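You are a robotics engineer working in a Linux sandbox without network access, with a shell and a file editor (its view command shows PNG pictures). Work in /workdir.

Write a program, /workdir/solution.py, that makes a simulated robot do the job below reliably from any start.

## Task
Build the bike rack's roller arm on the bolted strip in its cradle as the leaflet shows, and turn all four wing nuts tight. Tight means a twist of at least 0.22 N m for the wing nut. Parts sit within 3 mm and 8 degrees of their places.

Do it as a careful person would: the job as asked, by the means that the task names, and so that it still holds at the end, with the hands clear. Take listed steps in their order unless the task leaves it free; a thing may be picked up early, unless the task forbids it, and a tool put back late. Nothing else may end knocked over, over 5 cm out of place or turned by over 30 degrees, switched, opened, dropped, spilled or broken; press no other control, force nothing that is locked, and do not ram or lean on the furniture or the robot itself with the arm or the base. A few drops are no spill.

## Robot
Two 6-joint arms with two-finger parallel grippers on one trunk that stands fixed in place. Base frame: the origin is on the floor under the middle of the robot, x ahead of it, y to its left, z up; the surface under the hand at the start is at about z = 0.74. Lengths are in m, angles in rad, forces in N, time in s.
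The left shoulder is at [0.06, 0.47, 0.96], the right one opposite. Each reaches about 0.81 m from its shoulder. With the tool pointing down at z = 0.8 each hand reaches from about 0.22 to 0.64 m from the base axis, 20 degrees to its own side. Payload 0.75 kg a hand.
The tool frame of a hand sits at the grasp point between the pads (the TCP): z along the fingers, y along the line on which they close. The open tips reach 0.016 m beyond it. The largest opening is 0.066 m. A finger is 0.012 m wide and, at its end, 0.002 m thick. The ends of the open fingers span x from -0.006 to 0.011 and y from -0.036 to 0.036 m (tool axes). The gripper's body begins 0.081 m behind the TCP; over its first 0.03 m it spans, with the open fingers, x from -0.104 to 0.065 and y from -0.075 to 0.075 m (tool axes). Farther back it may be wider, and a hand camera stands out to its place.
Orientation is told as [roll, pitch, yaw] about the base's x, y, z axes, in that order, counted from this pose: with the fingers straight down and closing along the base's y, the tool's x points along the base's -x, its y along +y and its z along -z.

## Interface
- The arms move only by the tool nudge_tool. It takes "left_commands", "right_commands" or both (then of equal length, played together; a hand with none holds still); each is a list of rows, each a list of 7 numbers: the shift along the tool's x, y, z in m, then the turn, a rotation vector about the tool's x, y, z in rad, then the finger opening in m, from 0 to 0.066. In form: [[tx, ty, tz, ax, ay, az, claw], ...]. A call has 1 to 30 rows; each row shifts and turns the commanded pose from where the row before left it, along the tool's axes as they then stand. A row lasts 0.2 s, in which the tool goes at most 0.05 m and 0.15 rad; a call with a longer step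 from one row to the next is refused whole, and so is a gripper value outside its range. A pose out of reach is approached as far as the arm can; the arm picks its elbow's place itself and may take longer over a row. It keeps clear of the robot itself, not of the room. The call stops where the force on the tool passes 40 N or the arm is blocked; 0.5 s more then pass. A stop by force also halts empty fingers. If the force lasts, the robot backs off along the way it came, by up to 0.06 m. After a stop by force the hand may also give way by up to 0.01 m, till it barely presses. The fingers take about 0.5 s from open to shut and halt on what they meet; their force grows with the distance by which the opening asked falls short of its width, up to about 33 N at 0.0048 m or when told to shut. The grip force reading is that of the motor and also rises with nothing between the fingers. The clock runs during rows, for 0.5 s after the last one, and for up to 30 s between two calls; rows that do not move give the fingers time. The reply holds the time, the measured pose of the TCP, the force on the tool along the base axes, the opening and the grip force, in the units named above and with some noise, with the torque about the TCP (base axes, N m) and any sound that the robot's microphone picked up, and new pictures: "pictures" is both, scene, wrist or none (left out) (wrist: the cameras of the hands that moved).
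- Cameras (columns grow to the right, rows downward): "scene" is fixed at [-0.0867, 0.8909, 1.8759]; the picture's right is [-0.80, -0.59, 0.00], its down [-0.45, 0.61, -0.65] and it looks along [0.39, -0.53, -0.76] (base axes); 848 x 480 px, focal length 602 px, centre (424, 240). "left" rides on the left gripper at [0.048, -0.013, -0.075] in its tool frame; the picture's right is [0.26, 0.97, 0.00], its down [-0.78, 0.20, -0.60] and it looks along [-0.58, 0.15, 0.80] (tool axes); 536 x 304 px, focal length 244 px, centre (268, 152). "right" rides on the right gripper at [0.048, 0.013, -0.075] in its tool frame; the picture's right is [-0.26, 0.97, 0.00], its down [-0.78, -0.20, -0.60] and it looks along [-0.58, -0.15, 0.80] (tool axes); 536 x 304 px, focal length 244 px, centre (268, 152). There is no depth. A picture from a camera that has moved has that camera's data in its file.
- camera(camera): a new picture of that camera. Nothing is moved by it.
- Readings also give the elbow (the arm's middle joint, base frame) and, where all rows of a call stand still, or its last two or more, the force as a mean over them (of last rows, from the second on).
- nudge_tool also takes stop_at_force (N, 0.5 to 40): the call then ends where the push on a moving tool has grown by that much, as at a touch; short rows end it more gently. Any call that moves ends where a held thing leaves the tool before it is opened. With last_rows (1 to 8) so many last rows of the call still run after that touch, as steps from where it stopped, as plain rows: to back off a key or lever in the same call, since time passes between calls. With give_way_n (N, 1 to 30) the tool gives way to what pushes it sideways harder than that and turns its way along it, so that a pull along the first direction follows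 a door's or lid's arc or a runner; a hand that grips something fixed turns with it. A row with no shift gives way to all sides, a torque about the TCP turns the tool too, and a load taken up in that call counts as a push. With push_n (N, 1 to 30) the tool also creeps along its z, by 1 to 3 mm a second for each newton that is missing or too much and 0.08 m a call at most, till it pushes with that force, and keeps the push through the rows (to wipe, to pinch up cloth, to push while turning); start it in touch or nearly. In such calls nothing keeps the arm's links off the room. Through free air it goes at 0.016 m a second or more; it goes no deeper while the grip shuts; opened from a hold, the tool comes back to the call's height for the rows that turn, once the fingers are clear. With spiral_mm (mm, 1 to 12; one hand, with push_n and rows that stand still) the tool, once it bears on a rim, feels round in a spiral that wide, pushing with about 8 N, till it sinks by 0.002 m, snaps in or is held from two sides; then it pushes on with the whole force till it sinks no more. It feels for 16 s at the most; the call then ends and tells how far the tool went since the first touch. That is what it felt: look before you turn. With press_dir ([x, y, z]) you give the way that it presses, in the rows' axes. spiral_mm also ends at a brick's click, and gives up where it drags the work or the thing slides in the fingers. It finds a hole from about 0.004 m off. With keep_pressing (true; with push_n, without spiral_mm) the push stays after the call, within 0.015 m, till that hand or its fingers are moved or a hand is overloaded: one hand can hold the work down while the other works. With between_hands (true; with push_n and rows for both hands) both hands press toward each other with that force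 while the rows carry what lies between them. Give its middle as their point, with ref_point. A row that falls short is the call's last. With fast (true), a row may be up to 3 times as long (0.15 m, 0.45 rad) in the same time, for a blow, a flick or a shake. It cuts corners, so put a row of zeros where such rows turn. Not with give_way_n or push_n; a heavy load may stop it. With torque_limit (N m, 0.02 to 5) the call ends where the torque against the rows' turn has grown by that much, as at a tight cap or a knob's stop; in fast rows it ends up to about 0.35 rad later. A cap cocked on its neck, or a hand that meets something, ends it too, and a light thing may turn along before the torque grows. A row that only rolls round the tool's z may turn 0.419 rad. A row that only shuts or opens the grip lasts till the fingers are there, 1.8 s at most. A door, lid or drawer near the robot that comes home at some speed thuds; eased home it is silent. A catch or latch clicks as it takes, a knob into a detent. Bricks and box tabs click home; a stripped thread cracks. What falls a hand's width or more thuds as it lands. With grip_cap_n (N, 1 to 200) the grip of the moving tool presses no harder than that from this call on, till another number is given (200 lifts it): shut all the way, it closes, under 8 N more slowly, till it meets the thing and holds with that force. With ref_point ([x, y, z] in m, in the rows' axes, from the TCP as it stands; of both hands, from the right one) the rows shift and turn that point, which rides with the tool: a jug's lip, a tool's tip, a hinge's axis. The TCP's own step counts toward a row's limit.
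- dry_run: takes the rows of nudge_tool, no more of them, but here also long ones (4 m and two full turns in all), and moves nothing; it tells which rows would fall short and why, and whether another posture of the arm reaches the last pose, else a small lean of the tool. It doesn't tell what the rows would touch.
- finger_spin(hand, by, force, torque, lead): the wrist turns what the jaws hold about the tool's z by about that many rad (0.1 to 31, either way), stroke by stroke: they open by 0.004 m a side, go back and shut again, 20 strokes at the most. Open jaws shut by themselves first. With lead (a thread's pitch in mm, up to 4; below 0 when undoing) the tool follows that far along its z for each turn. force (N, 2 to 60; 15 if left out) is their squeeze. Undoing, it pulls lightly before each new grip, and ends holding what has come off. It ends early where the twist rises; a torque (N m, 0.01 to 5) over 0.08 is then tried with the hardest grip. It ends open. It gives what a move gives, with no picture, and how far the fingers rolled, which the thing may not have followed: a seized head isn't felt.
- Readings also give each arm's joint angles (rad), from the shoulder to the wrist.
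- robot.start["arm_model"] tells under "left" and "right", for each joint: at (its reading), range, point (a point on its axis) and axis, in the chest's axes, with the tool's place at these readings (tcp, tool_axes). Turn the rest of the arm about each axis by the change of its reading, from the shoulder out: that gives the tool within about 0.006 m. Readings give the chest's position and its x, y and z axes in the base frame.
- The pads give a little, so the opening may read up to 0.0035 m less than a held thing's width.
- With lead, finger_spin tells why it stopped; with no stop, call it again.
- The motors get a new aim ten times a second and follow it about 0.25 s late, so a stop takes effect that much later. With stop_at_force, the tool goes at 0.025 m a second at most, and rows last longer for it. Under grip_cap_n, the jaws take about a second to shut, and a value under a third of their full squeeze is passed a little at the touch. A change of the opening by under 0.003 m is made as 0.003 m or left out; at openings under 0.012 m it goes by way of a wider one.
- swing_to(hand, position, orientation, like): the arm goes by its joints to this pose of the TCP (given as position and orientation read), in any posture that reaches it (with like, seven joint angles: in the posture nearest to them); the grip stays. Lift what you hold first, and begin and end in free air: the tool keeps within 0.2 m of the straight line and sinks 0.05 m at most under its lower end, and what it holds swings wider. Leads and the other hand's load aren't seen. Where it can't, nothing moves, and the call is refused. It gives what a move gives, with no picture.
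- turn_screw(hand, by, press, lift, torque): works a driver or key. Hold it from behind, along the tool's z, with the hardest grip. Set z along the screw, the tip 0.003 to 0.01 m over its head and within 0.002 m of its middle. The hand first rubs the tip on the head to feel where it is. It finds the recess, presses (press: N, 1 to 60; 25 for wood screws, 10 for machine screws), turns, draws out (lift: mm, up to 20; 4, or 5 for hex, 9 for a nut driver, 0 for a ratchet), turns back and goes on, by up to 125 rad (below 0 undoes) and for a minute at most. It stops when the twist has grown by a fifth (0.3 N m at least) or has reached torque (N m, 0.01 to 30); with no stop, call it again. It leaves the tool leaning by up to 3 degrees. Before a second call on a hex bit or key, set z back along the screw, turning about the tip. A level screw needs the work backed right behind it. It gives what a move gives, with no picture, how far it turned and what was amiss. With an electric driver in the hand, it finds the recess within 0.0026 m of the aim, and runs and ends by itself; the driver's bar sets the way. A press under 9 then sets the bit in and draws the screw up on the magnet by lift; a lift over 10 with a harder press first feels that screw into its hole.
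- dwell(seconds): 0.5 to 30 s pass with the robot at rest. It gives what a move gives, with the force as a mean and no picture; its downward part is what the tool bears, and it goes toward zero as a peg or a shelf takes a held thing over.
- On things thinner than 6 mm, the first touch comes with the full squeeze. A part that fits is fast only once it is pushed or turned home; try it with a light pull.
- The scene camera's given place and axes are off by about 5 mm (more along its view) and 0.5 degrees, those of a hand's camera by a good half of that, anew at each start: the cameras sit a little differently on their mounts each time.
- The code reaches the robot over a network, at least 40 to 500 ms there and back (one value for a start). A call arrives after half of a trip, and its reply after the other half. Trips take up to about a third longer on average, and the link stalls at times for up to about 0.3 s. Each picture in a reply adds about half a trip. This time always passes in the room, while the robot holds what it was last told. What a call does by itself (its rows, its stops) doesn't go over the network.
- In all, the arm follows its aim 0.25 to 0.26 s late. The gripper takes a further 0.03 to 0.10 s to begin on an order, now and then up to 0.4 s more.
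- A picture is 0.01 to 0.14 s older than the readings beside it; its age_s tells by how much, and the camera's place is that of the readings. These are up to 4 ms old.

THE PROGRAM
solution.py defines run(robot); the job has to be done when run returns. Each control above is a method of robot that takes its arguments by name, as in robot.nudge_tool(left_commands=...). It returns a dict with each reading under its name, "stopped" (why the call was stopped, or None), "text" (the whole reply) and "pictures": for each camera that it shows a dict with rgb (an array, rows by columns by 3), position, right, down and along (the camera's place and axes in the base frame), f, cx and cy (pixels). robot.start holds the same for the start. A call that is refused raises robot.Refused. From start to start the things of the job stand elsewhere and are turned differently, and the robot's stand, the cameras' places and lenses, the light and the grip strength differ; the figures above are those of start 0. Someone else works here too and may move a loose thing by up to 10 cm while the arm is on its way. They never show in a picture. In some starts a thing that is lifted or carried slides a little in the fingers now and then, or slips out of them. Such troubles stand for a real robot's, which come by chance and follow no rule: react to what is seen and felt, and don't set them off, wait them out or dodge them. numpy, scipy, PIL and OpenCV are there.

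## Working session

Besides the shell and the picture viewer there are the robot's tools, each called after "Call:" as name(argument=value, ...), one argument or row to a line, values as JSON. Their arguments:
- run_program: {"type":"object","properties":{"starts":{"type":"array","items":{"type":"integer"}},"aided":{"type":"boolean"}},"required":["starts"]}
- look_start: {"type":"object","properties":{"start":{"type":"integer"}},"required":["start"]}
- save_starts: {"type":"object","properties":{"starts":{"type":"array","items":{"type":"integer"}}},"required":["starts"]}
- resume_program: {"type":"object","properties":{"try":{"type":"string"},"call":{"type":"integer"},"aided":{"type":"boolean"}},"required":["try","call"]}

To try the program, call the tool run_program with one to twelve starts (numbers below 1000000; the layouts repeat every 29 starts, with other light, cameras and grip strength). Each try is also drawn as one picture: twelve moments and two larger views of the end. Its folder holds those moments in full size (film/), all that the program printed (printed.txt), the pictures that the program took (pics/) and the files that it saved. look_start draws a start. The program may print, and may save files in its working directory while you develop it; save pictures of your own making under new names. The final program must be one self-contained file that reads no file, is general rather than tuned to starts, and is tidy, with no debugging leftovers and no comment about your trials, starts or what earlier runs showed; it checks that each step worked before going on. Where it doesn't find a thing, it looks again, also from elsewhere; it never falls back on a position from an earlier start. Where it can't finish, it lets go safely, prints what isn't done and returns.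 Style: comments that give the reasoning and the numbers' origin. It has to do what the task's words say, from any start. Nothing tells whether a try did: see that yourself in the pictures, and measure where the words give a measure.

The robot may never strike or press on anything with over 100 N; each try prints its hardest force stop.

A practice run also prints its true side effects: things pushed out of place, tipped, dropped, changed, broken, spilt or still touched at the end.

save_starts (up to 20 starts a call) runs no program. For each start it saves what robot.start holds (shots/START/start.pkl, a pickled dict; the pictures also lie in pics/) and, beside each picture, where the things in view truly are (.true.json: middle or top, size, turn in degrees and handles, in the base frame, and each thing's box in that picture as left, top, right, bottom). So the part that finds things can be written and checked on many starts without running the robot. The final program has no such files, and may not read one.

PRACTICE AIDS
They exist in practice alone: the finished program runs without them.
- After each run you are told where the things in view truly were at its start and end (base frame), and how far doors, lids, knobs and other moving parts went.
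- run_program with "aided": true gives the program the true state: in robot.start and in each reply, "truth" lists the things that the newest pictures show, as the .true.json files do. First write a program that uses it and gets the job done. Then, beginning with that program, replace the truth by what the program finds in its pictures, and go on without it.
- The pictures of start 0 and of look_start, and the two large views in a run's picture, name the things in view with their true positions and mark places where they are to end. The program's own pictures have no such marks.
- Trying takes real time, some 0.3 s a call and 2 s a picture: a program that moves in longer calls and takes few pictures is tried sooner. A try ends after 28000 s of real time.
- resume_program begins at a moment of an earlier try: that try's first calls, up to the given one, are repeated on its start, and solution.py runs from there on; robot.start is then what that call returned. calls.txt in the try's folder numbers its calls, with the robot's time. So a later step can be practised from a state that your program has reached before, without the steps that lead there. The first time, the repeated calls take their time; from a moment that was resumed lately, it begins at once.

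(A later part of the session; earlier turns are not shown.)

```bash
cd /workdir && cat src/11_work.py
```

```text
# ---------------------------------------------------------------- taking parts and setting them on bolts

SUPPLY = {WASHER: 4, ROLLER: 2, SHORT: 2, PULLEY: 1, LONG: 1, NUT: 4}
APPROACH = 0.045        # the last look at a part is from this far short of the grasp


def upright(pose):
    """The pose turned about its own place until its z is plumb, with the same end up."""
    return Pose(pose.p, axes(np.sign(pose.z[2] + 1e-9) * UP, pose.R[:, 1]) if abs(pose.R[2, 1]) < 0.9 else axes(UP, np.cross(UP, pose.R[:, 0])))


def yaw_of(pose):
    return np.arctan2(pose.R[1, 0], pose.R[0, 0])


class Fitter:
    """The steps with single parts. Each one looks before it acts and checks afterward."""

    def __init__(self, world):
        self.world = world
        self.cradle_lost = False

    def make_way(self, arm):
        for other in self.world.arms:
            if other is not arm:
                self.world.park(other)

    def tour(self, arm, sights, distance):
        """Views of points, each with the hand's facing and tilt. Those that the arm can't take safely are left out."""
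        world, views = self.world, []
        self.make_way(arm)
        for point, facing, tilt in sights:
            pose = look_pose(arm, point, facing, distance, tilt, lowest=0.82)
            if pose and world.clearance(arm, pose[None], OPEN)[0] > 0.02:
                arm.opening = OPEN
                world.go(arm, pose)
                views.append(look(arm))
        return views

    def settle(self, part):
        """Takes out what a fit adds to a part that plainly stands or lies on the table or a board."""
        pose = part.pose
        if abs(pose.z[2]) > 0.99:
            pose = upright(pose)
        elif abs(pose.z[2]) < 0.1:
            pose = Pose(pose.p, axes(pose.z * [1, 1, 0], pose.R[:, 1]))
        skin = pose.out(part.kind.skin)
        under = (skin[:, 2] - self.world.floor(skin)).min()
        part.pose = pose.shifted(-under * UP) if under < 0.0025 else pose
        return part

    def find(self, kind, views, middle, reach):
        """Adds the parts of a kind that these views show and that aren't known yet."""
        world = self.world
        if views:
            world.bench.adjust(views, (4, 2), (CRADLE, LEFT_BOARD, RIGHT_BOARD), arms=False, moved=())
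            wanted = dict.fromkeys(SUPPLY, 0) | {kind: self.missing(kind)}
            world.loose += map(self.settle, Search(world, views).parts(wanted, middle, reach, world.loose))

    def missing(self, kind):
        return SUPPLY[kind] - sum(part.kind is kind for part in self.world.loose + sum(self.world.stacks, []))

    def seek_near(self, kind, point):
        """Looks round a place where a part was last seen."""
        arm = min(self.world.arms, key=lambda arm: norm(arm.shoulder - point))
        sights = [(np.r_[point[:2] + (x, y), 0.755], facing, 0) for x, y, facing in
                  ((-0.07, 0, 0), (0.05, 0, 0), (0, 0.05, -1.2 * arm.sign), (0, -0.05, 0.9 * arm.sign))]
        self.find(kind, self.tour(arm, sights, 0.25), point, (0.15, 0.15))

    def seek_everywhere(self, kind, round_number=1):
        """Looks all over the table; each round does so with the hand turned otherwise."""
        middle = self.world.cradle.pose.p
        for arm in self.world.arms:
            if self.missing(kind):
                sights = [(middle + (x, arm.sign * y, 0.755), -0.6 * arm.sign * ((k + round_number) % 3), 0) for k, y in enumerate((0.56, 0.44, 0.32, 0.2, 0.06))
                          for x in (-0.17, -0.06, 0.06, 0.17)[::1 - 2 * (k % 2)]]
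                self.find(kind, self.tour(arm, sights, 0.25), middle + (0, 0.33 * arm.sign, 0), (0.27, 0.36))

    def find_strip(self, pose, other):
        """Finds a strip within 0.14 m of its last pose, apart from the other strip: in a map of the pale wood, then by its edges."""
        last, other = (np.r_[known.p[:2], yaw_of(known)] for known in (pose, other))
        views = [view for arm in self.world.arms for view in self.tour(
            arm, [(pose.p + (x, arm.sign * y, 0), facing * arm.sign, 0.1) for x, y, facing in ((-0.03, 0.3, 0), (0.03, 0.24, -1.2), (0, 0.07, 0))], 0.3)]
        pale = mosaic(views, View.pale, pose.p[2] + STRIP[2] / 2) * (beyond(last, STRIP) < 0.14) * (beyond(other, STRIP) > 0.005)
        x, y, yaw = best_rectangle(pale, STRIP, last[2] + np.arange(-0.6, 0.61, 0.015))
        fit = Fit(Body(STRIP_SHAPE, Pose((x, y, pose.p[2]), about(2, yaw))), views,
                  [slide(0.005, np.eye(3)), twist(0.02, np.eye(3))], sum(self.world.stacks, []))
        dbg("strip found", share=fit.share, count=fit.count, was=pose, now=fit.pose)
        if fit.share < 0.35:
            raise Trouble("a strip is not to be seen")
        return fit.pose

    def find_cradle(self):
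        world = self.world
        last = world.bolted.pose.shifted(((BUILT_TOP if world.strip_on else STRIP_TOP) - STRIP[2] / 2) * UP)
        found = self.find_strip(last, Pose() if world.strip_on else world.top_strip.pose)
        world.move_cradle(found.p - last.p, yaw_of(found) - yaw_of(last), last.p)
        self.cradle_lost = False

    def recognise(self, part, view):
        """Fits a loose part to a close view. Tells whether it is there."""
        kind, search = part.kind, Search(self.world, [view])
        others = [other for other in self.world.loose if other is not part and norm(other.pose.p - part.pose.p) < 0.1]
        unsure = [slide(0.003), slide(0.0007, [UP]), twist(0.12), twist(0.06, np.eye(3)[:2])]
        fits = [Fit(part, [view], unsure, others)]
        if kind is NUT or search.judge(kind, fits[0], [view]) < 0.5:        # it may lie otherwise than was thought
            rival = Search(self.world, [view] + part.views).part_at(kind, part.pose.p, others)
            fits += [Fit(rival, [view], unsure, others)] if rival else []
        # Steel mirrors the table at some angles; from this close, a good outline is proof enough.
        scores = [max(search.judge(kind, fit, [view]), fit.share - 0.2) - 0.03 * k for k, fit in enumerate(fits)]
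        dbg("recognise", kind.name, scores=scores, shares=[fit.share for fit in fits], was=part.pose, now=[fit.pose for fit in fits])
        if max(scores) > 0.3:
            part.pose, part.views = fits[np.argmax(scores)].pose, [view] + part.views[:3]
            self.settle(part)
        return max(scores) > 0.3

    def check(self, part, view):
        """Whether a loose part is still there; if not, it is sought nearby."""
        if self.recognise(part, view):
            return True
        self.world.loose.remove(part)
        self.seek_near(part.kind, part.pose.p)
        return False

    def take(self, move):
        """Picks a part up. Tells False if it turned out to lie otherwise, so that a new plan is needed."""
        world, part, arm, hands = self.world, move.part, move.arm, Hands(move.arm)
        planned, opening = part.pose @ move.grasp, opening_for(move.width)
        approach = backed(planned, APPROACH)
        self.make_way(arm)
        hands.grip(OPEN if world.clearance(arm, approach[None], OPEN)[0] > 0.008 else opening)
        world.go(arm, approach)
        if not self.check(part, look(arm)):
            return False
        tool = world.on_floor(part.pose @ move.grasp, opening)[0]
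        if norm(tool.p - planned.p) > 0.005 or norm(turn_vector(tool.R @ planned.R.T)) > 0.2:
            part.failures += 0.1
            return False
        part.failures += 1
        hands.grip(opening)
        hands.creep([tool], tool.z)
        if world.on_floor(tool.shifted(-0.0015 * UP), opening)[1] > 0:      # the arm's height is unsure by that much
            hands.touch_down()
        off = tool.into(arm.pose.p)
        dbg("at grasp", off=off, tool=tool)
        if norm(off) > 0.005:
            hands.line([approach])
            raise Trouble(f"the fingers met something on their way to a {part.kind.name}")
        hands.grip(0)
        dbg("closed", width=arm.width, expected=move.width)
        # The pads give by up to 3.5 mm; an eight-sided part is 3 mm wider over its corners.
        if not -0.0075 < arm.width - move.width < 0.004 or arm.width < EMPTY:
            hands.grip(opening)
            hands.line([approach])
            raise Trouble(f"the fingers closed to {arm.width:.4f} m on a {part.kind.name}")
        world.loose.remove(part)
        held = arm.pose.inv() @ part.pose
        arm.held = Part(part.kind, Pose(held.p * [1, 0, 1] + move.grasp.inv().p * [0, 1, 0], move.grasp.R.T))
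        arm.held.failures, arm.held.stops = part.failures - 1, part.stops
        hands.shift(0.012 * UP, 0.006)
        hands.shift(0.03 * UP)
        return True

    def fit_held(self, arm, view, size=1.0):
        """Finds how the part sits in the fingers, and tells whether it shows there. They centre it and square it
        to their faces; it may slide and swivel between them."""
        held, tool = arm.held, view.tool
        body, (x, y, z) = Body(held.shape, tool @ held.pose), tool.R.T
        unsure = [slide(0.003 * size, [x, z]), slide(0.0004, [y]), twist(0.13 * size, [y]), twist(0.03, [x, z])]
        if held.kind in STRIP_ENDS.values():      # both hands keep it level, but it may roll between the fingers
            x, y, z = body.pose.R.T
            unsure = [slide(0.003 * size, [y, z]), slide(0.0015 * size, [x]), twist(0.1 * size, [y]), twist(0.015, [x, z])]
        if held.kind.sides < 12:
            unsure.append(twist(0.15 * size, [body.pose.z]))
        fit = Fit(body, [view], unsure)
        dbg("held", held.kind.name, share=fit.share, count=fit.count, was=held.pose, now=tool.inv() @ fit.pose)
        if fit.share > 0.35:
            held.pose = tool.inv() @ fit.pose
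        return fit.share > 0.35 or (size < 2.5 and self.fit_held(arm, view, 2.5))

    def see_held(self, arm, size=1.0):
        view = look(arm)
        if not self.fit_held(arm, view, size):
            raise Trouble(f"the {arm.held.kind.name} does not sit in the fingers as it should")
        return view

    def hiding(self, view):
        """What may stand between the camera and a bolt."""
        held = view.arm.held
        return sum(self.world.stacks, []) + ([Body(held.shape, view.tool @ held.pose)] if held else [])

    def fit_site(self, index, view, guess, size):
        """Fits a bolt and the strip round it to a view, close to a guess."""
        unsure = [slide(size), slide(size, [UP]), twist(6 * size, np.eye(3)[:2]), twist(10 * size)]
        return Fit(Body(BOLT_SITES[self.world.strip_on][index], guess), [view], unsure, self.hiding(view))

    def fit_bolt(self, index, view):
        """How surely (up to 1) a view shows a bolt within 12 mm of where it is thought to be, and the pose of its top.
        The strip's long edges fit anywhere along it, so the bolt's end is sought first, on its own."""
        guess = self.world.bolt(index)

        def fit_end(pose, size):
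            fit = Fit(Body(BOLT_ENDS[self.world.strip_on], pose), [view], [slide(size), slide(0.3 * size, [UP])], self.hiding(view), 200, 2)
            # The thread and the holes have edges too, but the flat end is of a more even shade.
            uneven = ramp(sample(view.light, view.project(fit.pose.out(BOLT_FACE))).std(), 0.04, 0.3)
            return fit.share * min(fit.count / 45, 1) * (1 - 0.35 * uneven), fit.pose

        steps = np.linspace(-0.012, 0.012, 7)
        ends = sorted((fit_end(guess.shifted([x, y, 0]), 0.0017) for x in steps for y in steps), key=lambda end: -end[0])
        sites = [self.fit_site(index, view, Pose((*pose.p[:2], guess.p[2]), guess.R), 0.0012) for pose in [guess] + [end[1] for end in ends[:4]]]
        scores = np.array([0.7 * fit_end(site.pose, 0.0002)[0] + 0.3 * site.share for site in sites])
        # The arm's errors explain 2 mm; a place farther off needs better proof.
        best = np.argmax(scores - 0.15 * ramp(norm([site.pose.p - guess.p for site in sites]), 0.002, 0.005))
        dbg("bolt", index, score=scores[best], share=sites[best].share, count=sites[best].count, was=guess, now=sites[best].pose)
        return scores[best], sites[best].pose

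    def see_bolt(self, index, view):
        score, bolt = self.fit_bolt(index, view)
        if score > 0.55:
            self.world.note_bolt(index, bolt.p)
        return bolt if score > (0.3 if norm(bolt.p - self.world.bolt(index).p) < 0.004 else 0.45) else None

    def bolt_in_sight(self, arm, tool, index):
        """How well the upper end of a bolt shows from a tool pose, past the fingers and what they hold."""
        world = self.world
        carried = [world.top_strip] * (arm.held.kind in STRIP_ENDS.values())
        if arm.room(tool) < -0.03 or world.clearance(arm, tool[None], arm.width, arm.held, carried)[0] < 0.005:
            return -NO_WAY
        camera = tool @ arm.true_mount()
        points = (world.bolt(index).p - np.linspace(0, 0.02, 5)[:, None, None] * UP + 0.005 * CORNERS[::2] * [1, 1, 0]).reshape(-1, 3)
        local = camera.into(points)
        seen = (np.abs(local[:, :2]) < local[:, 2:] * [1.0, 0.58]).all(1)
        for body in (Body(arm.held.shape, tool @ arm.held.pose), Body(fingers_shape(round(arm.width, 3)), tool)):
            seen &= ~body.hides(camera.p, points)
        return seen.mean() - norm(local[0])

    def thread(self, hands, indices, tool_axes):
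        """Brings the hole under each hand over its bolt and presses it on. Gives the bolts' poses as the hands see them,
        and how far the part has gone on."""
        world, arms = self.world, hands.arms
        bolts = [world.bolt(index) for index in indices]
        # As it begins to sink, the arm drifts ahead by a millimetre or so. The aim allows for that, and more after a miss.
        leads = np.tile([-0.0006, 0, 0], (len(arms), 1))

        def over(height, shifts=0 * leads):
            """The tools' poses with the part upright, its underside this high over the bolt's tip."""
            return [upright(Pose(bolt.p + shift + (BOLT_TIP - BOLT_TOP + height + arm.held.kind.length / 2) * UP, turned @ arm.held.pose.R))
                    @ arm.held.pose.inv() for arm, bolt, turned, shift in zip(arms, bolts, tool_axes, shifts)]

        def measure():
            """How far the part's underside is below the tips (0 if it is beside one or askew), and each hole's offset."""
            for arm in arms:
                self.see_held(arm)
            holes = [arm.pose @ arm.held.pose for arm in arms]
            offs = np.array([hole.p - bolt.p for hole, bolt in zip(holes, bolts)])
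            square = norm(offs[:, :2]).max() < 0.005 and max(angle_between(hole.z, UP) for hole in holes) < 0.25
            depth = BOLT_TIP - BOLT_TOP + arms[0].held.kind.length / 2 - offs[:, 2].max()
            dbg("pressed", arms[0].held.kind.name, depth=depth, off=offs, tilt=[angle_between(hole.z, UP) for hole in holes])
            return depth * square, offs * [1, 1, 0]

        sides = np.array([far * heading(angle) for far in (0.03, 0.042) for angle in np.arange(12) * np.pi / 6])
        used, unseen = 2 * norm(sides), 0
        for attempt in range(7):
            # Right over the bolt, the part hides its end, so the first look is from one side; each time from another.
            side = sides[np.argmax([min(self.bolt_in_sight(arm, tool.shifted(side), index)
                                        for arm, tool, index in zip(arms, over(0.016), indices)) for side in sides] - used)]
            used += 0.25 * (norm(sides - side) < 0.02)
            aside = [tool.shifted(side) for tool in over(0.018)]
            if len(arms) == 1:
                world.go(arms[0], aside[0])
            else:
                hands.line(aside, 0.015)
            seen = [self.see_bolt(index, self.see_held(arm)) for arm, index in zip(arms, indices)]
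            if not all(seen):
                unseen += 1
                self.cradle_lost = unseen > 2
                if self.cradle_lost:
                    raise Trouble("a bolt is not to be seen where it was")
                continue
            bolts = seen
            hands.line(over(0.018), 0.012)
            hands.creep(over(0.008), -UP)
            fits = [self.fit_site(index, self.see_held(arm, 0.4), bolt, 0.0006) for arm, index, bolt in zip(arms, indices, bolts)]
            dbg("second", share=[fit.share for fit in fits], off=[fit.pose.p - bolt.p for fit, bolt in zip(fits, bolts)])
            bolts = [fit.pose if fit.share > 0.5 else bolt for fit, bolt in zip(fits, bolts)]
            hands.creep(over(0.003), -UP)
            dbg("before", off=[(arm.pose @ arm.held.pose).p - bolt.p for arm, bolt in zip(arms, bolts)])
            # A part that misses stops within 2 mm of the tip's height; a nut that fits, 5 to 8 mm under it. In between,
            # the hole's rim is on the tip's flank, and a further push takes it on. Pushed hard, a nut spins out of the fingers.
            push, least, most = (0.013, 0.0045, 0.0095) if arms[0].held.kind is NUT else (0.015, 0.0055, 0.03)
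            hands.press(push, over(0.003, leads))
            depth, offs = measure()
            if 0.002 < depth < least:
                hands.press(push - 0.009, [pose.shifted(-0.5 * off) for pose, off in zip(hands.poses, offs)])
                depth, offs = measure()
            if least < depth < most:
                return bolts, depth
            leads = np.clip(leads - 0.2 * offs, -0.002, 0.002)
            hands.shift(0.028 * UP, 0.008)
        raise Trouble(f"the {arms[0].held.kind.name} does not go onto its bolt")

    def set_on(self, arm, index):
        """Threads the held part on a bolt, lowers it and lets go."""
        world, held, hands, kind = self.world, arm.held, Hands(arm), arm.held.kind
        ends = [held.pose] + [held.pose @ Pose(R=about(0, np.pi))] * (kind is not NUT)
        settings = [Planner(world, kind, index).setting(arm, end.inv()) for end in ends]
        end = np.argmin([setting[0] for setting in settings])
        cost, tool_axes, lowest = settings[end]
        if cost == NO_WAY:
            raise Trouble(f"the {kind.name} sits in the fingers so that it can't be set on its bolt")
        held.pose = ends[end]
        (bolt,), depth = self.thread(hands, [index], [tool_axes])
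        if BOLT_TIP - depth > lowest + 0.003 and kind is not NUT:
            short = hands.lower(BOLT_TIP - depth - lowest - 0.001)
            dbg("lowered", off=short)
        turned = arm.pose.R @ held.pose.R
        hands.grip(opening_for(kind.width))
        arm.held = None
        self.rise(arm, bolt.p[2] + (0.026 if kind is NUT else 0.018))
        hands.grip(OPEN)
        if not self.is_seated(kind, index, look(arm), bolt, [turned]) and not self.seek_on_bolt(kind, index):
            raise Trouble(f"the {kind.name} is not to be seen on its bolt")

    def rise(self, arm, height):
        """Straight up, until the fingertips are at this height."""
        for _ in range(3):
            rise = height - arm.pose.out(hand_points(arm, arm.width)[0])[:, 2].min()
            if rise > 0.003:
                Hands(arm).shift(rise * UP, 0.015)

    def is_seated(self, kind, index, view, bolt, turns):
        """Whether a view shows such a part, turned in one of these ways, as the next one on a bolt. If so, it is noted."""
        world = self.world
        place = bolt.p + (world.seat(index, kind) + kind.length / 2 - BOLT_TOP) * UP
        # A nut sits loosely on the thread's start until it is turned, and may lean.
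        unsure = [slide(0.001), slide(0.002, [UP]), twist(0.15), twist(0.1 if kind is NUT else 0.02, np.eye(3)[:2])]
        fits = [Fit(Part(kind, upright(Pose(place, turned))), [view], unsure, world.stacks[index] + [world.bolted]) for turned in turns]
        fit = max(fits, key=lambda fit: fit.share)
        dbg("seat", kind.name, share=fit.share, count=fit.count, was=Pose(place, fit.pose.R), now=fit.pose)
        seated = (nut_score(fit, [view]) > 0.52 if kind is NUT else fit.share > 0.4) and abs(fit.pose.p[2] - place[2]) < 0.004
        if seated:
            world.stacks[index].append(Part(kind, Pose(place, fit.pose.R)))
        return seated

    def seek_on_bolt(self, kind, index):
        """Looks from other sides whether such a part is the next one on a bolt."""
        bolt = self.world.bolt(index)
        arm = min(self.world.arms, key=lambda arm: norm(arm.shoulder - bolt.p))
        point = np.r_[bolt.p[:2], self.world.seat(index, kind) + kind.length / 2]
        turns = about(2, np.arange(0, 2 * np.pi / kind.sides, 0.3))
        views = self.tour(arm, [(point, facing * arm.sign, 0.15) for facing in (0, -1.2)], 0.17)
        return any(self.is_seated(kind, index, view, self.see_bolt(index, view) or bolt, turns) for view in views)

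    def put_down(self, arm, stop):
        """Lays the held part on the table, and looks how it has come to lie."""
        world, held, hands = self.world, arm.held, Hands(arm)
        kind, opening = held.kind, opening_for(arm.width + 0.002)
        tool = stop @ held.pose.inv()
        world.go(arm, tool.shifted(0.03 * UP))
        # A pinched nut may have swivelled beyond telling. No harm: the soft arm feels the table.
        self.fit_held(arm, look(arm))
        # The tool keeps its planned axes and sinks until the part or a fingertip is on the table.
        tool = world.on_floor(resting(kind, stop.p * [1, 1, 0] + TABLE * UP, tool.R @ held.pose.R) @ held.pose.inv(), opening)[0]
        hands.creep([tool.shifted(0.004 * UP)], -UP)
        hands.press(0.005)
        pose = arm.pose @ held.pose
        hands.grip(opening)
        arm.held = None
        if kind is NUT and pose.z[2] > 0.72:
            pose = upright(Pose(pose.out([0, 0, -0.011]) + 0.011 * UP, pose.R))
        part = Part(kind, resting(kind, pose.p * [1, 1, 0] + TABLE * UP, pose.R))
        part.failures, part.stops = held.failures, held.stops + 1
        world.loose.append(part)
        hands.line([backed(arm.pose, APPROACH).shifted(0.005 * UP)], 0.015)
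        hands.grip(OPEN)
        self.check(part, look(arm))

    def empty(self, arm):
        """Lays what a hand holds on the free table. Tells whether it held anything."""
        held = arm.held
        if held and arm.width > EMPTY and arm.opening == 0:
            self.rise(arm, max(arm.pose.p[2], TABLE + 0.04))
            stop = any_stop(self.world, arm, held.kind, held.pose.inv())
            if stop is None:
                raise Trouble(f"there is no free place for the {held.kind.name}")
            held.failures += 0.5
            self.put_down(arm, stop)
            return True
        arm.held = None
        if arm.opening == 0:
            Hands(arm).grip(opening_for(arm.width))
        self.rise(arm, arm.pose.p[2] + 0.01)
        return False

    def recover(self, arm, kind, index):
        """After trouble, empties the hand and finds out where the part is now."""
        last = arm.pose.p
        if not self.empty(arm) and self.missing(kind):
            if norm((last - self.world.bolt(index).p)[:2]) > 0.03 or not self.seek_on_bolt(kind, index):
                self.seek_near(kind, last)

    def bring(self, kind, index):
        """Gets a part of this kind onto a bolt."""
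        world, count, arm = self.world, len(self.world.stacks[index]), None
        searches = 0
        for attempt in range(20):
            try:
                if arm:
                    self.recover(arm, kind, index)
                if self.cradle_lost:
                    self.find_cradle()
                if len(world.stacks[index]) > count:
                    return
                arm, move = None, Planner(world, kind, index).plan([part for part in world.loose if part.kind is kind])
                if move.part is None:
                    searches += 1
                    if searches > 3:
                        break
                    world.loose = [part for part in world.loose if part.kind is not kind]
                    self.seek_everywhere(kind, searches)
                    continue
                dbg("move", kind.name, index, move.arm.side, cost=move.cost, at=move.part.pose, stop=move.stop, tool=move.part.pose @ move.grasp)
                arm = move.arm
                if self.take(move):
                    if move.stop:
                        self.put_down(arm, move.stop)
                    else:
                        self.set_on(arm, index)
                        return
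                arm = None
            except Trouble as trouble:
                print(f"Trying again: {trouble}.")
                dbg("trouble", str(trouble))
        raise Trouble(f"no {kind.name} could be brought onto bolt {index + 1}")
```

```bash
cd /workdir && cat src/12_strip.py src/13_nuts.py src/14_run.py
```

```text
# ---------------------------------------------------------------- the top strip

STRIP_OPENING = STRIP[0] + 0.018


def strip_end(strip, index):
    return strip @ Pose((0, BOLT_Y[index], 0))


def strip_grasp(world, arm, index, places, limit):
    """The best hold on one end of the top strip at all these places, and on the bolts: its cost, and the tool's pose in that
    end's axes. The fingers close across the width, near the hole. They may lean along the strip; leaning across it,
    they hold it by two edges, which friction allows."""
    inward, along, across, flip = (np.ravel(a) for a in np.meshgrid(
        (-0.014, 0.004, 0.024, 0.045, 0.07, 0.1), np.radians(np.arange(-50, 51, 10)), np.radians(np.arange(-15, 16, 5)), (-1, 1)))
    turned = about(1, across) @ about(0, along) @ about(2, flip * np.pi / 2) @ TOOL_DOWN
    grasps = Pose(np.outer(inward, (0, -arm.sign, 0)) - apply(turned, [PAD_X, 0, 0.008]), turned)
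    lying = [strip_end(place, index) @ grasps for place in places]
    built = world.bolt(index).shifted((BUILT_TOP - STRIP[2] / 2 - BOLT_TOP) * UP) @ grasps
    # The camera should look steeply down at the hole, and have it well inside its picture.
    camera = grasps @ arm.mount
    hole = camera.inv().p
    cost = (np.maximum(reach_cost(arm, lying[0], 0.01), reach_cost(arm, lying[-1], 0.14)) + reach_cost(arm, built, 0.05)
            + 0.5 * along ** 2 + 12 * across ** 2 + 6 * np.abs(inward - 0.01) + np.where(arm.room(backed(lying[0], APPROACH)) > 0, 0, NO_WAY)
            + 3 * np.maximum(angle_between(camera.p, UP) - 0.5, 0) + 5 * np.maximum(np.abs(hole[:, 1] / hole[:, 2]) - 0.45, 0))
    best = (limit, None)
    for k in np.argsort(cost):
        if cost[k] >= best[0]:
            break
        gap = 0.01
        for poses in (lying[-1][k].shifted(np.arange(0, 0.15, 0.02)[:, None] * UP), backed(lying[0][k], [0.02, APPROACH]),
                      lying[0][k].toward(lying[-1][k], np.linspace(0, 1, 6)), built[k].shifted(np.arange(0, 0.05, 0.02)[:, None] * UP)):
            if gap > 0.003:
                gap = min(gap, world.clearance(arm, poses, STRIP_OPENING, but=[world.top_strip]).min())
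        if gap > 0.003 and cost[k] + 150 * (0.01 - gap) < best[0]:
            best = (cost[k] + 150 * (0.01 - gap), grasps[k])
    return best if best[1] else (NO_WAY, None)


def plan_strip(world):
    """For both hands in their order: the arm, its end and its grasp; and the place at which the second hand takes hold.
    Where the strip lies far out and to one side, the nearer hand first slides it over its rest toward the other."""
    here, best = world.top_strip.pose, (NO_WAY, None, None)
    first, second = sorted(zip(world.arms, STRIP_ENDS), key=lambda own: norm(own[0].shoulder - strip_end(here, own[1]).p))
    skin = STRIP_SHAPE.solids[0].skin(0.008)
    # The rest's blocks are 0.135 m from its middle and 0.044 m wide, so they still carry the strip after these moves.
    places = [(0, here)] + [(0.5 + 3 * slide, here.shifted([-0.005, -first[0].sign * slide, 0]).turned(-share * turn_vector(here.R)[2] * UP))
                            for slide in (0, 0.03, 0.06, 0.09, 0.12) for share in (0, 1)]
    for cost, place in places:
        if place is here or min(body.gap(place.out(skin), 0.01).min() for body in world.bodies([world.top_strip, world.rest])) > 0.004:
            far, far_grasp = strip_grasp(world, *second, [place], best[0] - cost - 0.2)
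            near, near_grasp = strip_grasp(world, *first, [here, place], best[0] - cost - far) if far_grasp else (NO_WAY, None)
            if near_grasp:
                best = (cost + far + near, [(*first, near_grasp), (*second, far_grasp)], place)
    if best[1] is None:
        raise Trouble("the hands can't reach both ends of the top strip")
    dbg("strip plan", cost=best[0], was=here, now=best[2], turned=[np.r_[1e3 * g.p[1], np.degrees(Rotation.from_matrix(g.R @ TOOL_DOWN).as_euler("zxy"))] for _, _, g in best[1]])
    return best[1:]


class StripFitter(Fitter):
    """The top strip goes over all four bolts at once, so it takes both hands."""

    homes = {}          # the poses from which the hands lifted it

    def take_end(self, arm, index, grasp):
        """Closes a hand on its end of the top strip."""
        world, hands = self.world, Hands(arm)
        end = Part(STRIP_ENDS[index], strip_end(world.top_strip.pose, index))
        hands.grip(OPEN)
        world.go(arm, backed(end.pose @ grasp, APPROACH))
        fit = Fit(end, [look(arm)], [slide(0.005), slide(0.001, [UP]), twist(0.015)], sum(world.stacks, []))
        dbg("strip end", share=fit.share, count=fit.count, was=end.pose, now=fit.pose)
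        if fit.share < 0.4:
            raise Trouble("the top strip is not where it was")
        tool = fit.pose @ grasp
        hands.grip(STRIP_OPENING)
        hands.creep([tool], tool.z)
        hands.grip(0)
        dbg("closed", width=arm.width, off=tool.into(arm.pose.p))
        if not -0.005 < arm.width - STRIP[0] < 0.004:
            raise Trouble(f"the fingers closed to {arm.width:.4f} m on the top strip")
        arm.held = Part(end.kind, arm.pose.inv() @ fit.pose)

    def take_strip(self):
        world = self.world
        self.homes = {}
        holds, place = plan_strip(world)
        for arm, index, grasp in holds:
            self.take_end(arm, index, grasp)
            if place is not world.top_strip.pose:
                Hands(arm).line([strip_end(place, index).shifted(0.002 * UP) @ grasp], 0.008)
                world.top_strip.pose = place
        hands = Hands(*world.arms)
        self.homes = dict(zip(world.arms, hands.poses))
        hands.shift(0.02 * UP, 0.008)
        hands.shift((BOLT_TIP + STRIP[2] / 2 - place.p[2]) * UP, 0.015)

    def release_strip(self, arms):
        """Opens these hands and lifts them clear."""
        for arm in arms:
            arm.held = None
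        Hands(*arms).grip(STRIP_OPENING)
        for arm in arms:
            self.rise(arm, max(arm.pose.p[2] + 0.02, self.world.top_strip.pose.p[2] + 0.04))
            Hands(arm).grip(OPEN)

    def lay_back(self):
        """After trouble, puts the top strip back on its rest with the hands that still have it."""
        world = self.world
        homes = {arm: home for arm, home in self.homes.items() if arm.held and arm.width > EMPTY}
        for arm in world.arms:
            if arm not in homes:
                self.release_strip([arm])
        if homes:
            hands, homes = Hands(*homes), list(homes.values())
            if norm((hands.poses[0].p - homes[0].p)[:2]) > 0.02:
                lift = BOLT_TIP + STRIP[2] - world.top_strip.pose.p[2]
                hands.shift((homes[0].p[2] + lift - hands.poses[0].p[2]) * UP, 0.008)
                hands.line([home.shifted(lift * UP) for home in homes], 0.015)
            hands.line([home.shifted(0.012 * UP) for home in homes], 0.015)
            hands.lower(0.014)
            self.release_strip(hands.arms)

    def set_strip(self):
        """Takes the top strip from its rest and lowers it over the bolts."""
        world, hands = self.world, Hands(*self.world.arms)
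        for attempt in range(5):
            try:
                if attempt:
                    self.lay_back()
                    world.top_strip.pose = self.find_strip(world.top_strip.pose, world.bolted.pose)
                if self.cradle_lost:
                    self.find_cradle()
                self.take_strip()
                bolts, depth = self.thread(hands, list(STRIP_ENDS), [world.bolted.pose.R @ arm.held.pose.R.T for arm in world.arms])
                short = hands.lower(BOLT_TIP - depth - BUILT_TOP + STRIP[2])
                dbg("lowered", off=short)
                if short.max() > 0.008:
                    raise Trouble("the top strip jams on the bolts")
                break
            except Trouble as trouble:
                print(f"Trying again: {trouble}.")
                dbg("trouble", str(trouble))
        else:
            raise Trouble("the top strip could not be set on the bolts")
        world.top_strip.pose = world.bolted.pose.shifted((BUILT_TOP - STRIP[2] / 2) * UP)
        world.strip_on = True
        self.release_strip(world.arms)
        for arm, index, bolt in zip(world.arms, STRIP_ENDS, bolts):
            self.check_strip(arm, index, bolt)

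    def check_strip(self, arm, index, bolt):
        """The top strip is down if its end shows at the right height, with the bolt standing out of it."""
        def is_down(view):
            fit = self.fit_site(index, view, bolt, 0.002)
            dbg("strip down", share=fit.share, was=bolt, now=fit.pose)
            return fit.share > 0.35 and fit.pose.p[2] < bolt.p[2] + 0.0045

        if not is_down(look(arm)) and not any(map(is_down, self.tour(arm, [(bolt.p, facing * arm.sign, 0.15) for facing in (0, -1.2)], 0.15))):
            raise Trouble("the top strip does not lie on the spacers")


# ---------------------------------------------------------------- turning the wing nuts

# The fingers stand to both sides of the hub like a fork, and push the wings round with their edges. Nothing is
# squeezed, so the hand may lean and be off the bolt's axis by some millimetres.
FORK = 0.027
NARROW_FORK = 0.02      # under load, a wing's tip could slip past the wide one
SLACK = 0.9             # from its middle position, the fork turns this far before it meets the wings
PITCH = 0.00125
LIFT = 0.028            # this far back, the fingertips are clear of the wings
# The torque reading includes up to 0.1 N m of the wrist's friction, so this leaves about twice the 0.22 N m asked for.
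TIGHT = 0.55
NUT_FOOT = np.array([0, 0, -NUT.length / 2])


def fork_axis(world, index):
    """The arm that reaches a nut with the least lean, and the direction of its fingers."""
    point = world.bolt(index).p + 0.02 * UP
    for lean in np.arange(0, 0.7, 0.02):
        for arm in sorted(world.arms, key=lambda arm: norm(arm.shoulder - point)):
            z = turn(lean * np.cross(unit((point - arm.shoulder) * [1, 1, 0]), UP)) @ -UP
            if joint_room((arm.motors_for(backed(Pose(point, axes(z, [0, 1, 0])), [0, LIFT]))) * [1, 1, 1, 1, 1, 0]).min() > 0.02:
                return arm, z
    raise Trouble("a bolt is out of reach")


def fork_pose(arm, nut, z):
    """The tool's pose astride a nut, with the wrist wound back as far as it goes."""
    # The lower fingertip stays 3 mm over the nut's foot, and the tool's axis meets the nut's half way up the wings.
    tips = max(0.006, 0.003 + 0.018 * norm(z[:2]))
    place = nut.pose.out(NUT_FOOT) + 0.013 * UP + ((0.013 - tips) / -z[2] - 0.016) * z
    tools = Pose(place, axes(z, np.outer([1, -1], np.cross(z, nut.pose.R[:, 1]))))
    spin = arm.motors_for(tools)[:, 5]
    return tools[np.where(spin > JOINT_LOW[5], spin, np.inf).argmin()]


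def spin_rows(arm, angle, step):
    count = int(abs(angle) / step) + 1
    return [[0, 0, 0, 0, 0, angle / count, arm.opening]] * count


class NutFitter(StripFitter):
    def see_nut(self, index, views):
        """Finds how the nut on a bolt is turned and where it is, and tells how surely. Its height takes two views to tell."""
        world, nut, best = self.world, self.world.stacks[index][-1], 0
        start = upright(nut.pose)
        # Sought widely, the wings also fit the strip's edges; so such a fit needs a higher score.
        for size, yaws, least in ((0.0015, [0], 0.45), (0.0015, np.arange(1, 9) * np.pi / 9, 0.5), (0.005, np.arange(9) * np.pi / 9, 0.62)):
            unsure = [slide(size), slide(0.002 if len(views) > 1 else 0.0003, [UP]), twist(0.2),
                      twist(0.12 if nut.turns < 1 else 0.03, np.eye(3)[:2])]
            fit = max((Fit(Part(NUT, start.turned(yaw * UP)), views, unsure, [world.bolted]) for yaw in yaws), key=lambda fit: fit.share)
            score = nut_score(fit, views)
            dbg("nut", index, len(views), share=fit.share, score=score, was=start, now=fit.pose, height=fit.pose.out(NUT_FOOT)[2] - BUILT_TOP, turns=nut.turns)
            if score > max(least, best + 0.04):
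                best, nut.pose = score, fit.pose
            if best > 0.6:
                world.note_bolt(index, nut.pose.out(NUT_FOOT))
                break
        return best

    def astride(self, arm, z, index):
        """Sets the fork on a nut, with one look before the wrist winds back and one after."""
        hands, nut = Hands(arm), self.world.stacks[index][-1]

        def wind_back():
            angle = arm.motors_for(fork_pose(arm, nut, z))[5] - arm.q[5]
            if abs(angle) > 0.2:
                arm.send(spin_rows(arm, angle, 0.4))

        above = backed(fork_pose(arm, nut, z), LIFT)
        if norm(above.p - arm.pose.p) > 0.008 or angle_between(z, arm.pose.z) > 0.1:
            self.world.go(arm, above.turned(2.4 * z))
        if arm.opening != FORK:
            hands.grip(FORK)
        views = [look(arm)]
        self.see_nut(index, views)
        wind_back()
        if self.see_nut(index, views + [look(arm)]) < (0.5 if nut.turns < 2 else 0.45):
            raise Trouble("the wing nut is not to be seen on its bolt")
        wind_back()
        tool = fork_pose(arm, nut, z)
        hands.line([backed(tool, 0.008)], 0.01)
        hands.line([tool], 0.004)
        dbg("astride", off=tool.into(arm.pose.p), spin=arm.q[5])

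    def stroke(self, arm, nut, slowly):
        """Turns the fork to the wrist's end. Tells whether the nut held it up before."""
        start = arm.q[5]
        rows = spin_rows(arm, JOINT_HIGH[5] - start, 0.05 if slowly else 0.4)
        stopped = arm.send(rows, may_stop=True, torque_limit=0.15)
        dbg("stroke", spin=[start, arm.q[5]], torque=arm.motor_torques()[5], stopped=(stopped or "")[:20])
        angle = max(arm.q[5] - start - SLACK, 0)
        nut.turns += angle / (2 * np.pi)
        nut.pose = nut.pose.turned(-angle * UP).shifted(-angle / (2 * np.pi) * PITCH * UP)
        return bool(stopped)

    def pull_tight(self, arm, nut):
        """Turns on in steps that can't overshoot: a seated nut takes up to 6 N m per rad. Tells whether the torque was reached."""
        start = arm.q[5]
        for _ in range(50):
            missing = TIGHT + arm.motor_torques()[5]
            dbg("pull", spin=100 * arm.q[5], torque=TIGHT - missing, width=arm.width)
            if missing < 0 or arm.q[5] > JOINT_HIGH[5] + 0.08:
                break
            arm.send(spin_rows(arm, (missing + 0.1) / 6, 0.4) + arm.still(2), may_stop=True)
        nut.pose = nut.pose.turned(-max(arm.q[5] - start - 0.15, 0) * UP)
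        return missing < 0

    def tighten(self, index):
        """Runs the nut on a bolt down, half a turn to a stroke, and pulls it tight."""
        nut, (arm, z) = self.world.stacks[index][-1], fork_axis(self.world, index)
        hands = Hands(arm)
        self.make_way(arm)
        for _ in range(30):
            self.astride(arm, z, index)
            gap = nut.pose.out(NUT_FOOT)[2] - BUILT_TOP
            # The nut is down after six turns. A stop takes effect 0.25 s late, so the last two are slow.
            low = nut.turns > 4 or gap < 0.002
            if low:
                hands.grip(NARROW_FORK)
            held_up = self.stroke(arm, nut, low)
            # A nut that binds more than 4.5 mm over the strip is cocked on the thread, and is turned back a little.
            cocked = held_up and gap > 0.0045
            tight = held_up and not cocked and self.pull_tight(arm, nut)
            arm.opening = FORK
            back = min(2 * SLACK + 0.5 if cocked else 0.6, arm.q[5] - JOINT_LOW[5])
            arm.send(spin_rows(arm, -back, 0.25), may_stop=True)
            hands.line([backed(arm.pose, LIFT)], 0.012)
            if tight:
                return
        raise Trouble("the wing nut does not run down")

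    def fasten(self, index):
        """Sees to it that a bolt has its nut, and that this is tight."""
        world, stack = self.world, self.world.stacks[index]
        for attempt in range(4):
            if stack[-1].kind is not NUT:
                self.bring(NUT, index)
            try:
                return self.tighten(index)
            except Trouble as trouble:
                print(f"Trying again: {trouble}.")
                dbg("trouble", str(trouble))
                self.rise(fork_axis(world, index)[0], BOLT_TIP + 0.03)
                # Only a nut that has not taken the thread yet can have fallen off.
                if stack[-1].turns < 2:
                    turns = stack.pop().turns
                    if self.seek_on_bolt(NUT, index):
                        stack[-1].turns = turns
                    else:
                        self.seek_near(NUT, world.bolt(index).p)
                elif attempt:
                    self.find_cradle()
        raise Trouble(f"the wing nut on bolt {index + 1} could not be tightened")


# ---------------------------------------------------------------- the job

def prepare(arms):
    """Surveys the table, from other viewpoints if need be, and notes the loose parts."""
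    for offset in (0, 0.03, 0.06):
        try:
            world, views = survey(arms, offset)
            break
        except Trouble as trouble:
            print(f"Looking again: {trouble}.")
    else:
        raise Trouble("the cradle, the peg boards and the leaflet could not all be found")
    fitter = NutFitter(world)
    world.loose = [fitter.settle(part) for part in Search(world, views).parts(SUPPLY, world.cradle.pose.p, (0.3, 0.63))]
    return fitter


def let_go(fitter):
    """Puts down whatever the hands still hold, and takes them out of the way."""
    world = fitter.world
    if any(arm.held and arm.held.kind in STRIP_ENDS.values() for arm in world.arms):
        fitter.lay_back()
    for arm in world.arms:
        fitter.empty(arm)
        world.park(arm)


def run(robot):
    steps = [(f"{kind.name} on bolt {index + 1}", NutFitter.bring, (kind, index)) for kind, index in sum(STACKING, [])]
    steps.append(("top strip on the bolts", NutFitter.set_strip, ()))
    steps += [(f"wing nut tight on bolt {index + 1}", NutFitter.fasten, (index,)) for index in (0, 3, 1, 2)]
    # Tightening one nut may draw the strip down from under another, so the first three are tried once more.
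    steps += [(f"second check of the wing nut on bolt {index + 1}", NutFitter.fasten, (index,)) for index in (1, 3, 0)]
    fitter = None
    try:
        fitter = prepare([Arm(robot, side) for side in ("left", "right")])
        while steps:
            name, step, arguments = steps[0]
            dbg("state", fitter.world, name)
            step(fitter, *arguments)
            steps.pop(0)
        print("The roller arm is built and its four wing nuts are tight.")
    except (Trouble, robot.Refused) as trouble:
        print(f"Giving up: {trouble}. Not done: {', '.join(step[0] for step in steps)}.")
    try:
        if fitter:
            let_go(fitter)
    except (Trouble, robot.Refused) as trouble:
        print(f"The hands could not be taken clear: {trouble}.")
```

```bash
cd /workdir && cat exp/log.py exp/common.py exp/full.py; ls exp; cat t62.py; cat t68.py; cat par.sh; ls
```

```text
import pickle, time, traceback, sys
np.set_printoptions(precision=4, suppress=True, linewidth=200)
LOG = []; DBG = []; STATES = []
def plain(v):
    if isinstance(v, Pose): return ('pose', v.p.copy(), v.R.copy())
    if isinstance(v, (list, tuple)): return [plain(x) for x in v]
    return v
def dbg(tag, *a, **k):
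    if tag == 'state': return STATES.append((len(LOG) - 1, a[1:], state_of(a[0])))
    DBG.append((len(LOG) - 1, tag, plain(a), {n: plain(v) for n, v in k.items()}))
class Logged:
    def __init__(s, robot):
        s.r = robot; s.start = robot.start; s.Refused = robot.Refused; s.log = LOG; LOG.append(('start', {}, robot.start))
    def __getattr__(s, name):
        def call(**kw):
            r = getattr(s.r, name)(**kw); s.log.append((name, kw, r)); return r
        return call
    def dump(s):
        pickle.dump(s.log, open('log.pkl', 'wb')); pickle.dump((DBG, STATES), open('dbg.pkl', 'wb'))
_run = globals().get('run')
def run(robot):
    robot = Logged(robot)
    try: main(robot)
    except Exception as e: print("EXC", repr(e)[:150], [(f.name, f.lineno) for f in traceback.extract_tb(e.__traceback__)][3:])
    finally: robot.dump()
_print = print
def print(*a):
    t = ' '.join(map(str, a)); _print(t.replace('Trying again: ', '').replace('a move was stopped: stopped in ', '')[:260 if t.startswith('EXC') else 70])
NAMED = {k.name: k for k in GRASPS}
def state_of(w):
    P = lambda p: (p.kind.name, p.pose.p, p.pose.R, p.failures, p.turns, p.stops)
    return dict(cradle=(w.cradle.pose.p, w.cradle.pose.R), places=w.bench.places.copy(), bleed=w.bench.bleed.copy(), errors=[a.error.copy() for a in w.arms], loose=[P(p) for p in w.loose],
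                stacks=[[P(p) for p in s] for s in w.stacks], top=(w.top_strip.pose.p, w.top_strip.pose.R), leaflet=(w.others[1].pose.p, w.others[1].pose.R),
                strip_on=w.strip_on, opening=[a.opening for a in w.arms], mounts=[(a.mount.p, a.mount.R) for a in w.arms],
                held=[P(a.held) if a.held and hasattr(a.held, 'kind') else None for a in w.arms])
def world_of(S, arms):
    def P(t):
        p = Part(NAMED[t[0]], Pose(t[1], t[2])); p.failures = t[3]; p.turns, p.stops = t[4:] if len(t) > 4 else (0, 0); return p
    for a, e, o, m, h in zip(arms, S['errors'], S['opening'], S['mounts'], S['held']): a.error = e; a.opening = o; a.mount = Pose(*m); a.held = P(h) if h else None
    B = Bench(arms); B.ends = True; B.places = S['places']; B.bleed = S['bleed']; w = World(arms, B)
    w.loose = [P(t) for t in S['loose']]; w.stacks = [[P(t) for t in s] for s in S['stacks']]
    w.top_strip.pose = Pose(*S['top']); w.others.append(Body(LEAFLET_SHAPE, Pose(*S['leaflet']))); w.strip_on = S['strip_on']
    if 'cradle' in S: w.cradle.pose = w.bolted.pose = Pose(*S['cradle'])
    return w
def restore(robot, run, call):
    """call: index in that run's own log"""
    S = [s for c, _, s in pickle.load(open('/workdir/runs/%s/dbg.pkl' % run, 'rb'))[1] if c == call or call < 0][-1]
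    st = pickle.load(open('/workdir/shots/%s/start.pkl' % run.split('_start')[1], 'rb'))
    now = robot.start; robot.start = st
    arms = [Arm(robot, s) for s in ('left', 'right')]; robot.start = now
    for a in arms: a.read(now)
    return world_of(S, arms)
def mm(v): return np.round(np.array(v) * 1e3, 1)
def main(robot): _run(robot)
base.py
common.py
common_old.py
e1.py
e10.py
e11.py
e12.py
e13.py
e14.py
e15.py
e16.py
e17.py
e2.py
e3.py
e4.py
e5.py
e6.py
e7.py
e8.py
e9.py
full.py
log.py
# cache a world per layout (after search) and list the nuts' ways
from off import *
import sys,os
def world_for(s,pics=False):
    c='cache/world%d.pkl'%s
    arms,B,V,T=cal(s,pics or not os.path.exists(c))
    if not os.path.exists(c):
        W=World(arms,B); W.others.append(find_leaflet(W,V)); F=NutFitter(W)
        W.loose=[F.settle(p) for p in Search(W,V).parts(SUPPLY,W.cradle.pose.p,(0.3,0.63))]
        pickle.dump(state_of(W),open(c,'wb'))
    return world_of(pickle.load(open(c,'rb')),arms),V,T
if __name__=='__main__':
  for s in map(int,sys.argv[1:]):
    W,V,T=world_for(s); W.loose=[p for p in W.loose if p.kind is NUT]; W.strip_on=True; W.top_strip.pose=W.bolted.pose.shifted((BUILT_TOP-STRIP[2]/2)*UP)
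    P=Planner(W,NUT,1); out=[]

    for n in W.loose:
        t=min([t for t in T if t['name']=='wing nut'],key=lambda t:norm(t['centre']-n.pose.p))
        d=min(P.detour(a,n,9).cost for a in W.arms)
        w=min(P.rescue(a,n,9).cost for a in W.arms)
        out.append('t%d/%d r%.0f z%.0f e%.0f D%.1f W%.1f'%(t['tilt'],np.degrees(np.arccos(n.pose.z[2])),np.degrees(np.arcsin(abs(n.pose.R[2,1]))),(n.pose.p[2]-.74)*1e3,1e3*norm(t['centre']-n.pose.p),d,w))
    print(s,' | '.join(out),flush=True)
from off import *
import sys,collections
for d in sorted(sum([glob.glob('runs/%s*'%a) for a in sys.argv[1:]],[])):
    D,S=pickle.load(open(d+'/dbg.pkl','rb')); line=''
    for c,t,a,k in D:
        if t=='move': line+=' %s%d%s'%(a[0][:2],a[1],a[2][0])+('v' if k['stop'] else '')
        if t=='strip plan': line+=' STRIP'
        if t=='pressed': line+='+' if k['depth']>(.0045 if a[0]=='wing nut' else .0055) else '-'
        if t=='trouble': line+='!%d'%c
    print(d[5:],line)
#!/bin/bash
# par.sh script starts... : two processes
export OMP_NUM_THREADS=1 OPENBLAS_NUM_THREADS=1; s=$1; shift; a=(); b=(); i=0
for x in "$@"; do if ((i++%2)); then b+=($x); else a+=($x); fi; done
python3 $s ${a[@]} > /tmp/a.txt 2>&1 & python3 $s ${b[@]} > /tmp/b.txt 2>&1; wait; cat /tmp/a.txt /tmp/b.txt
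__pycache__
b.sh
bak
cache
d.py
dev.py
exp
mont.py
off.py
par.sh
pics
runs
shots
solution.py
src
start0
t10.py
t11.py
t12.py
t13.py
t14.py
t15.py
t16.py
t17.py
t18.py
t19.py
t20.py
t21.py
t22.py
t23.py
t24.py
t25.py
t26.py
t27.py
t28.py
t29.py
t30.py
t31.py
t32.py
t33.py
t34.py
t35.py
t36.py
t37.py
t38.py
t39.py
t40.py
t41.py
t42.py
t43.py
t44.py
t45.py
t46.py
t47.py
t48.py
t49.py
t50.py
t51.py
t52.py
t53.py
t54.py
t55.py
t56.py
t57.py
t58.py
t59.py
t60.py
t61.py
t62.py
t63.py
t64.py
t65.py
t66.py
t67.py
t68.py
t8.py
t9.py
```

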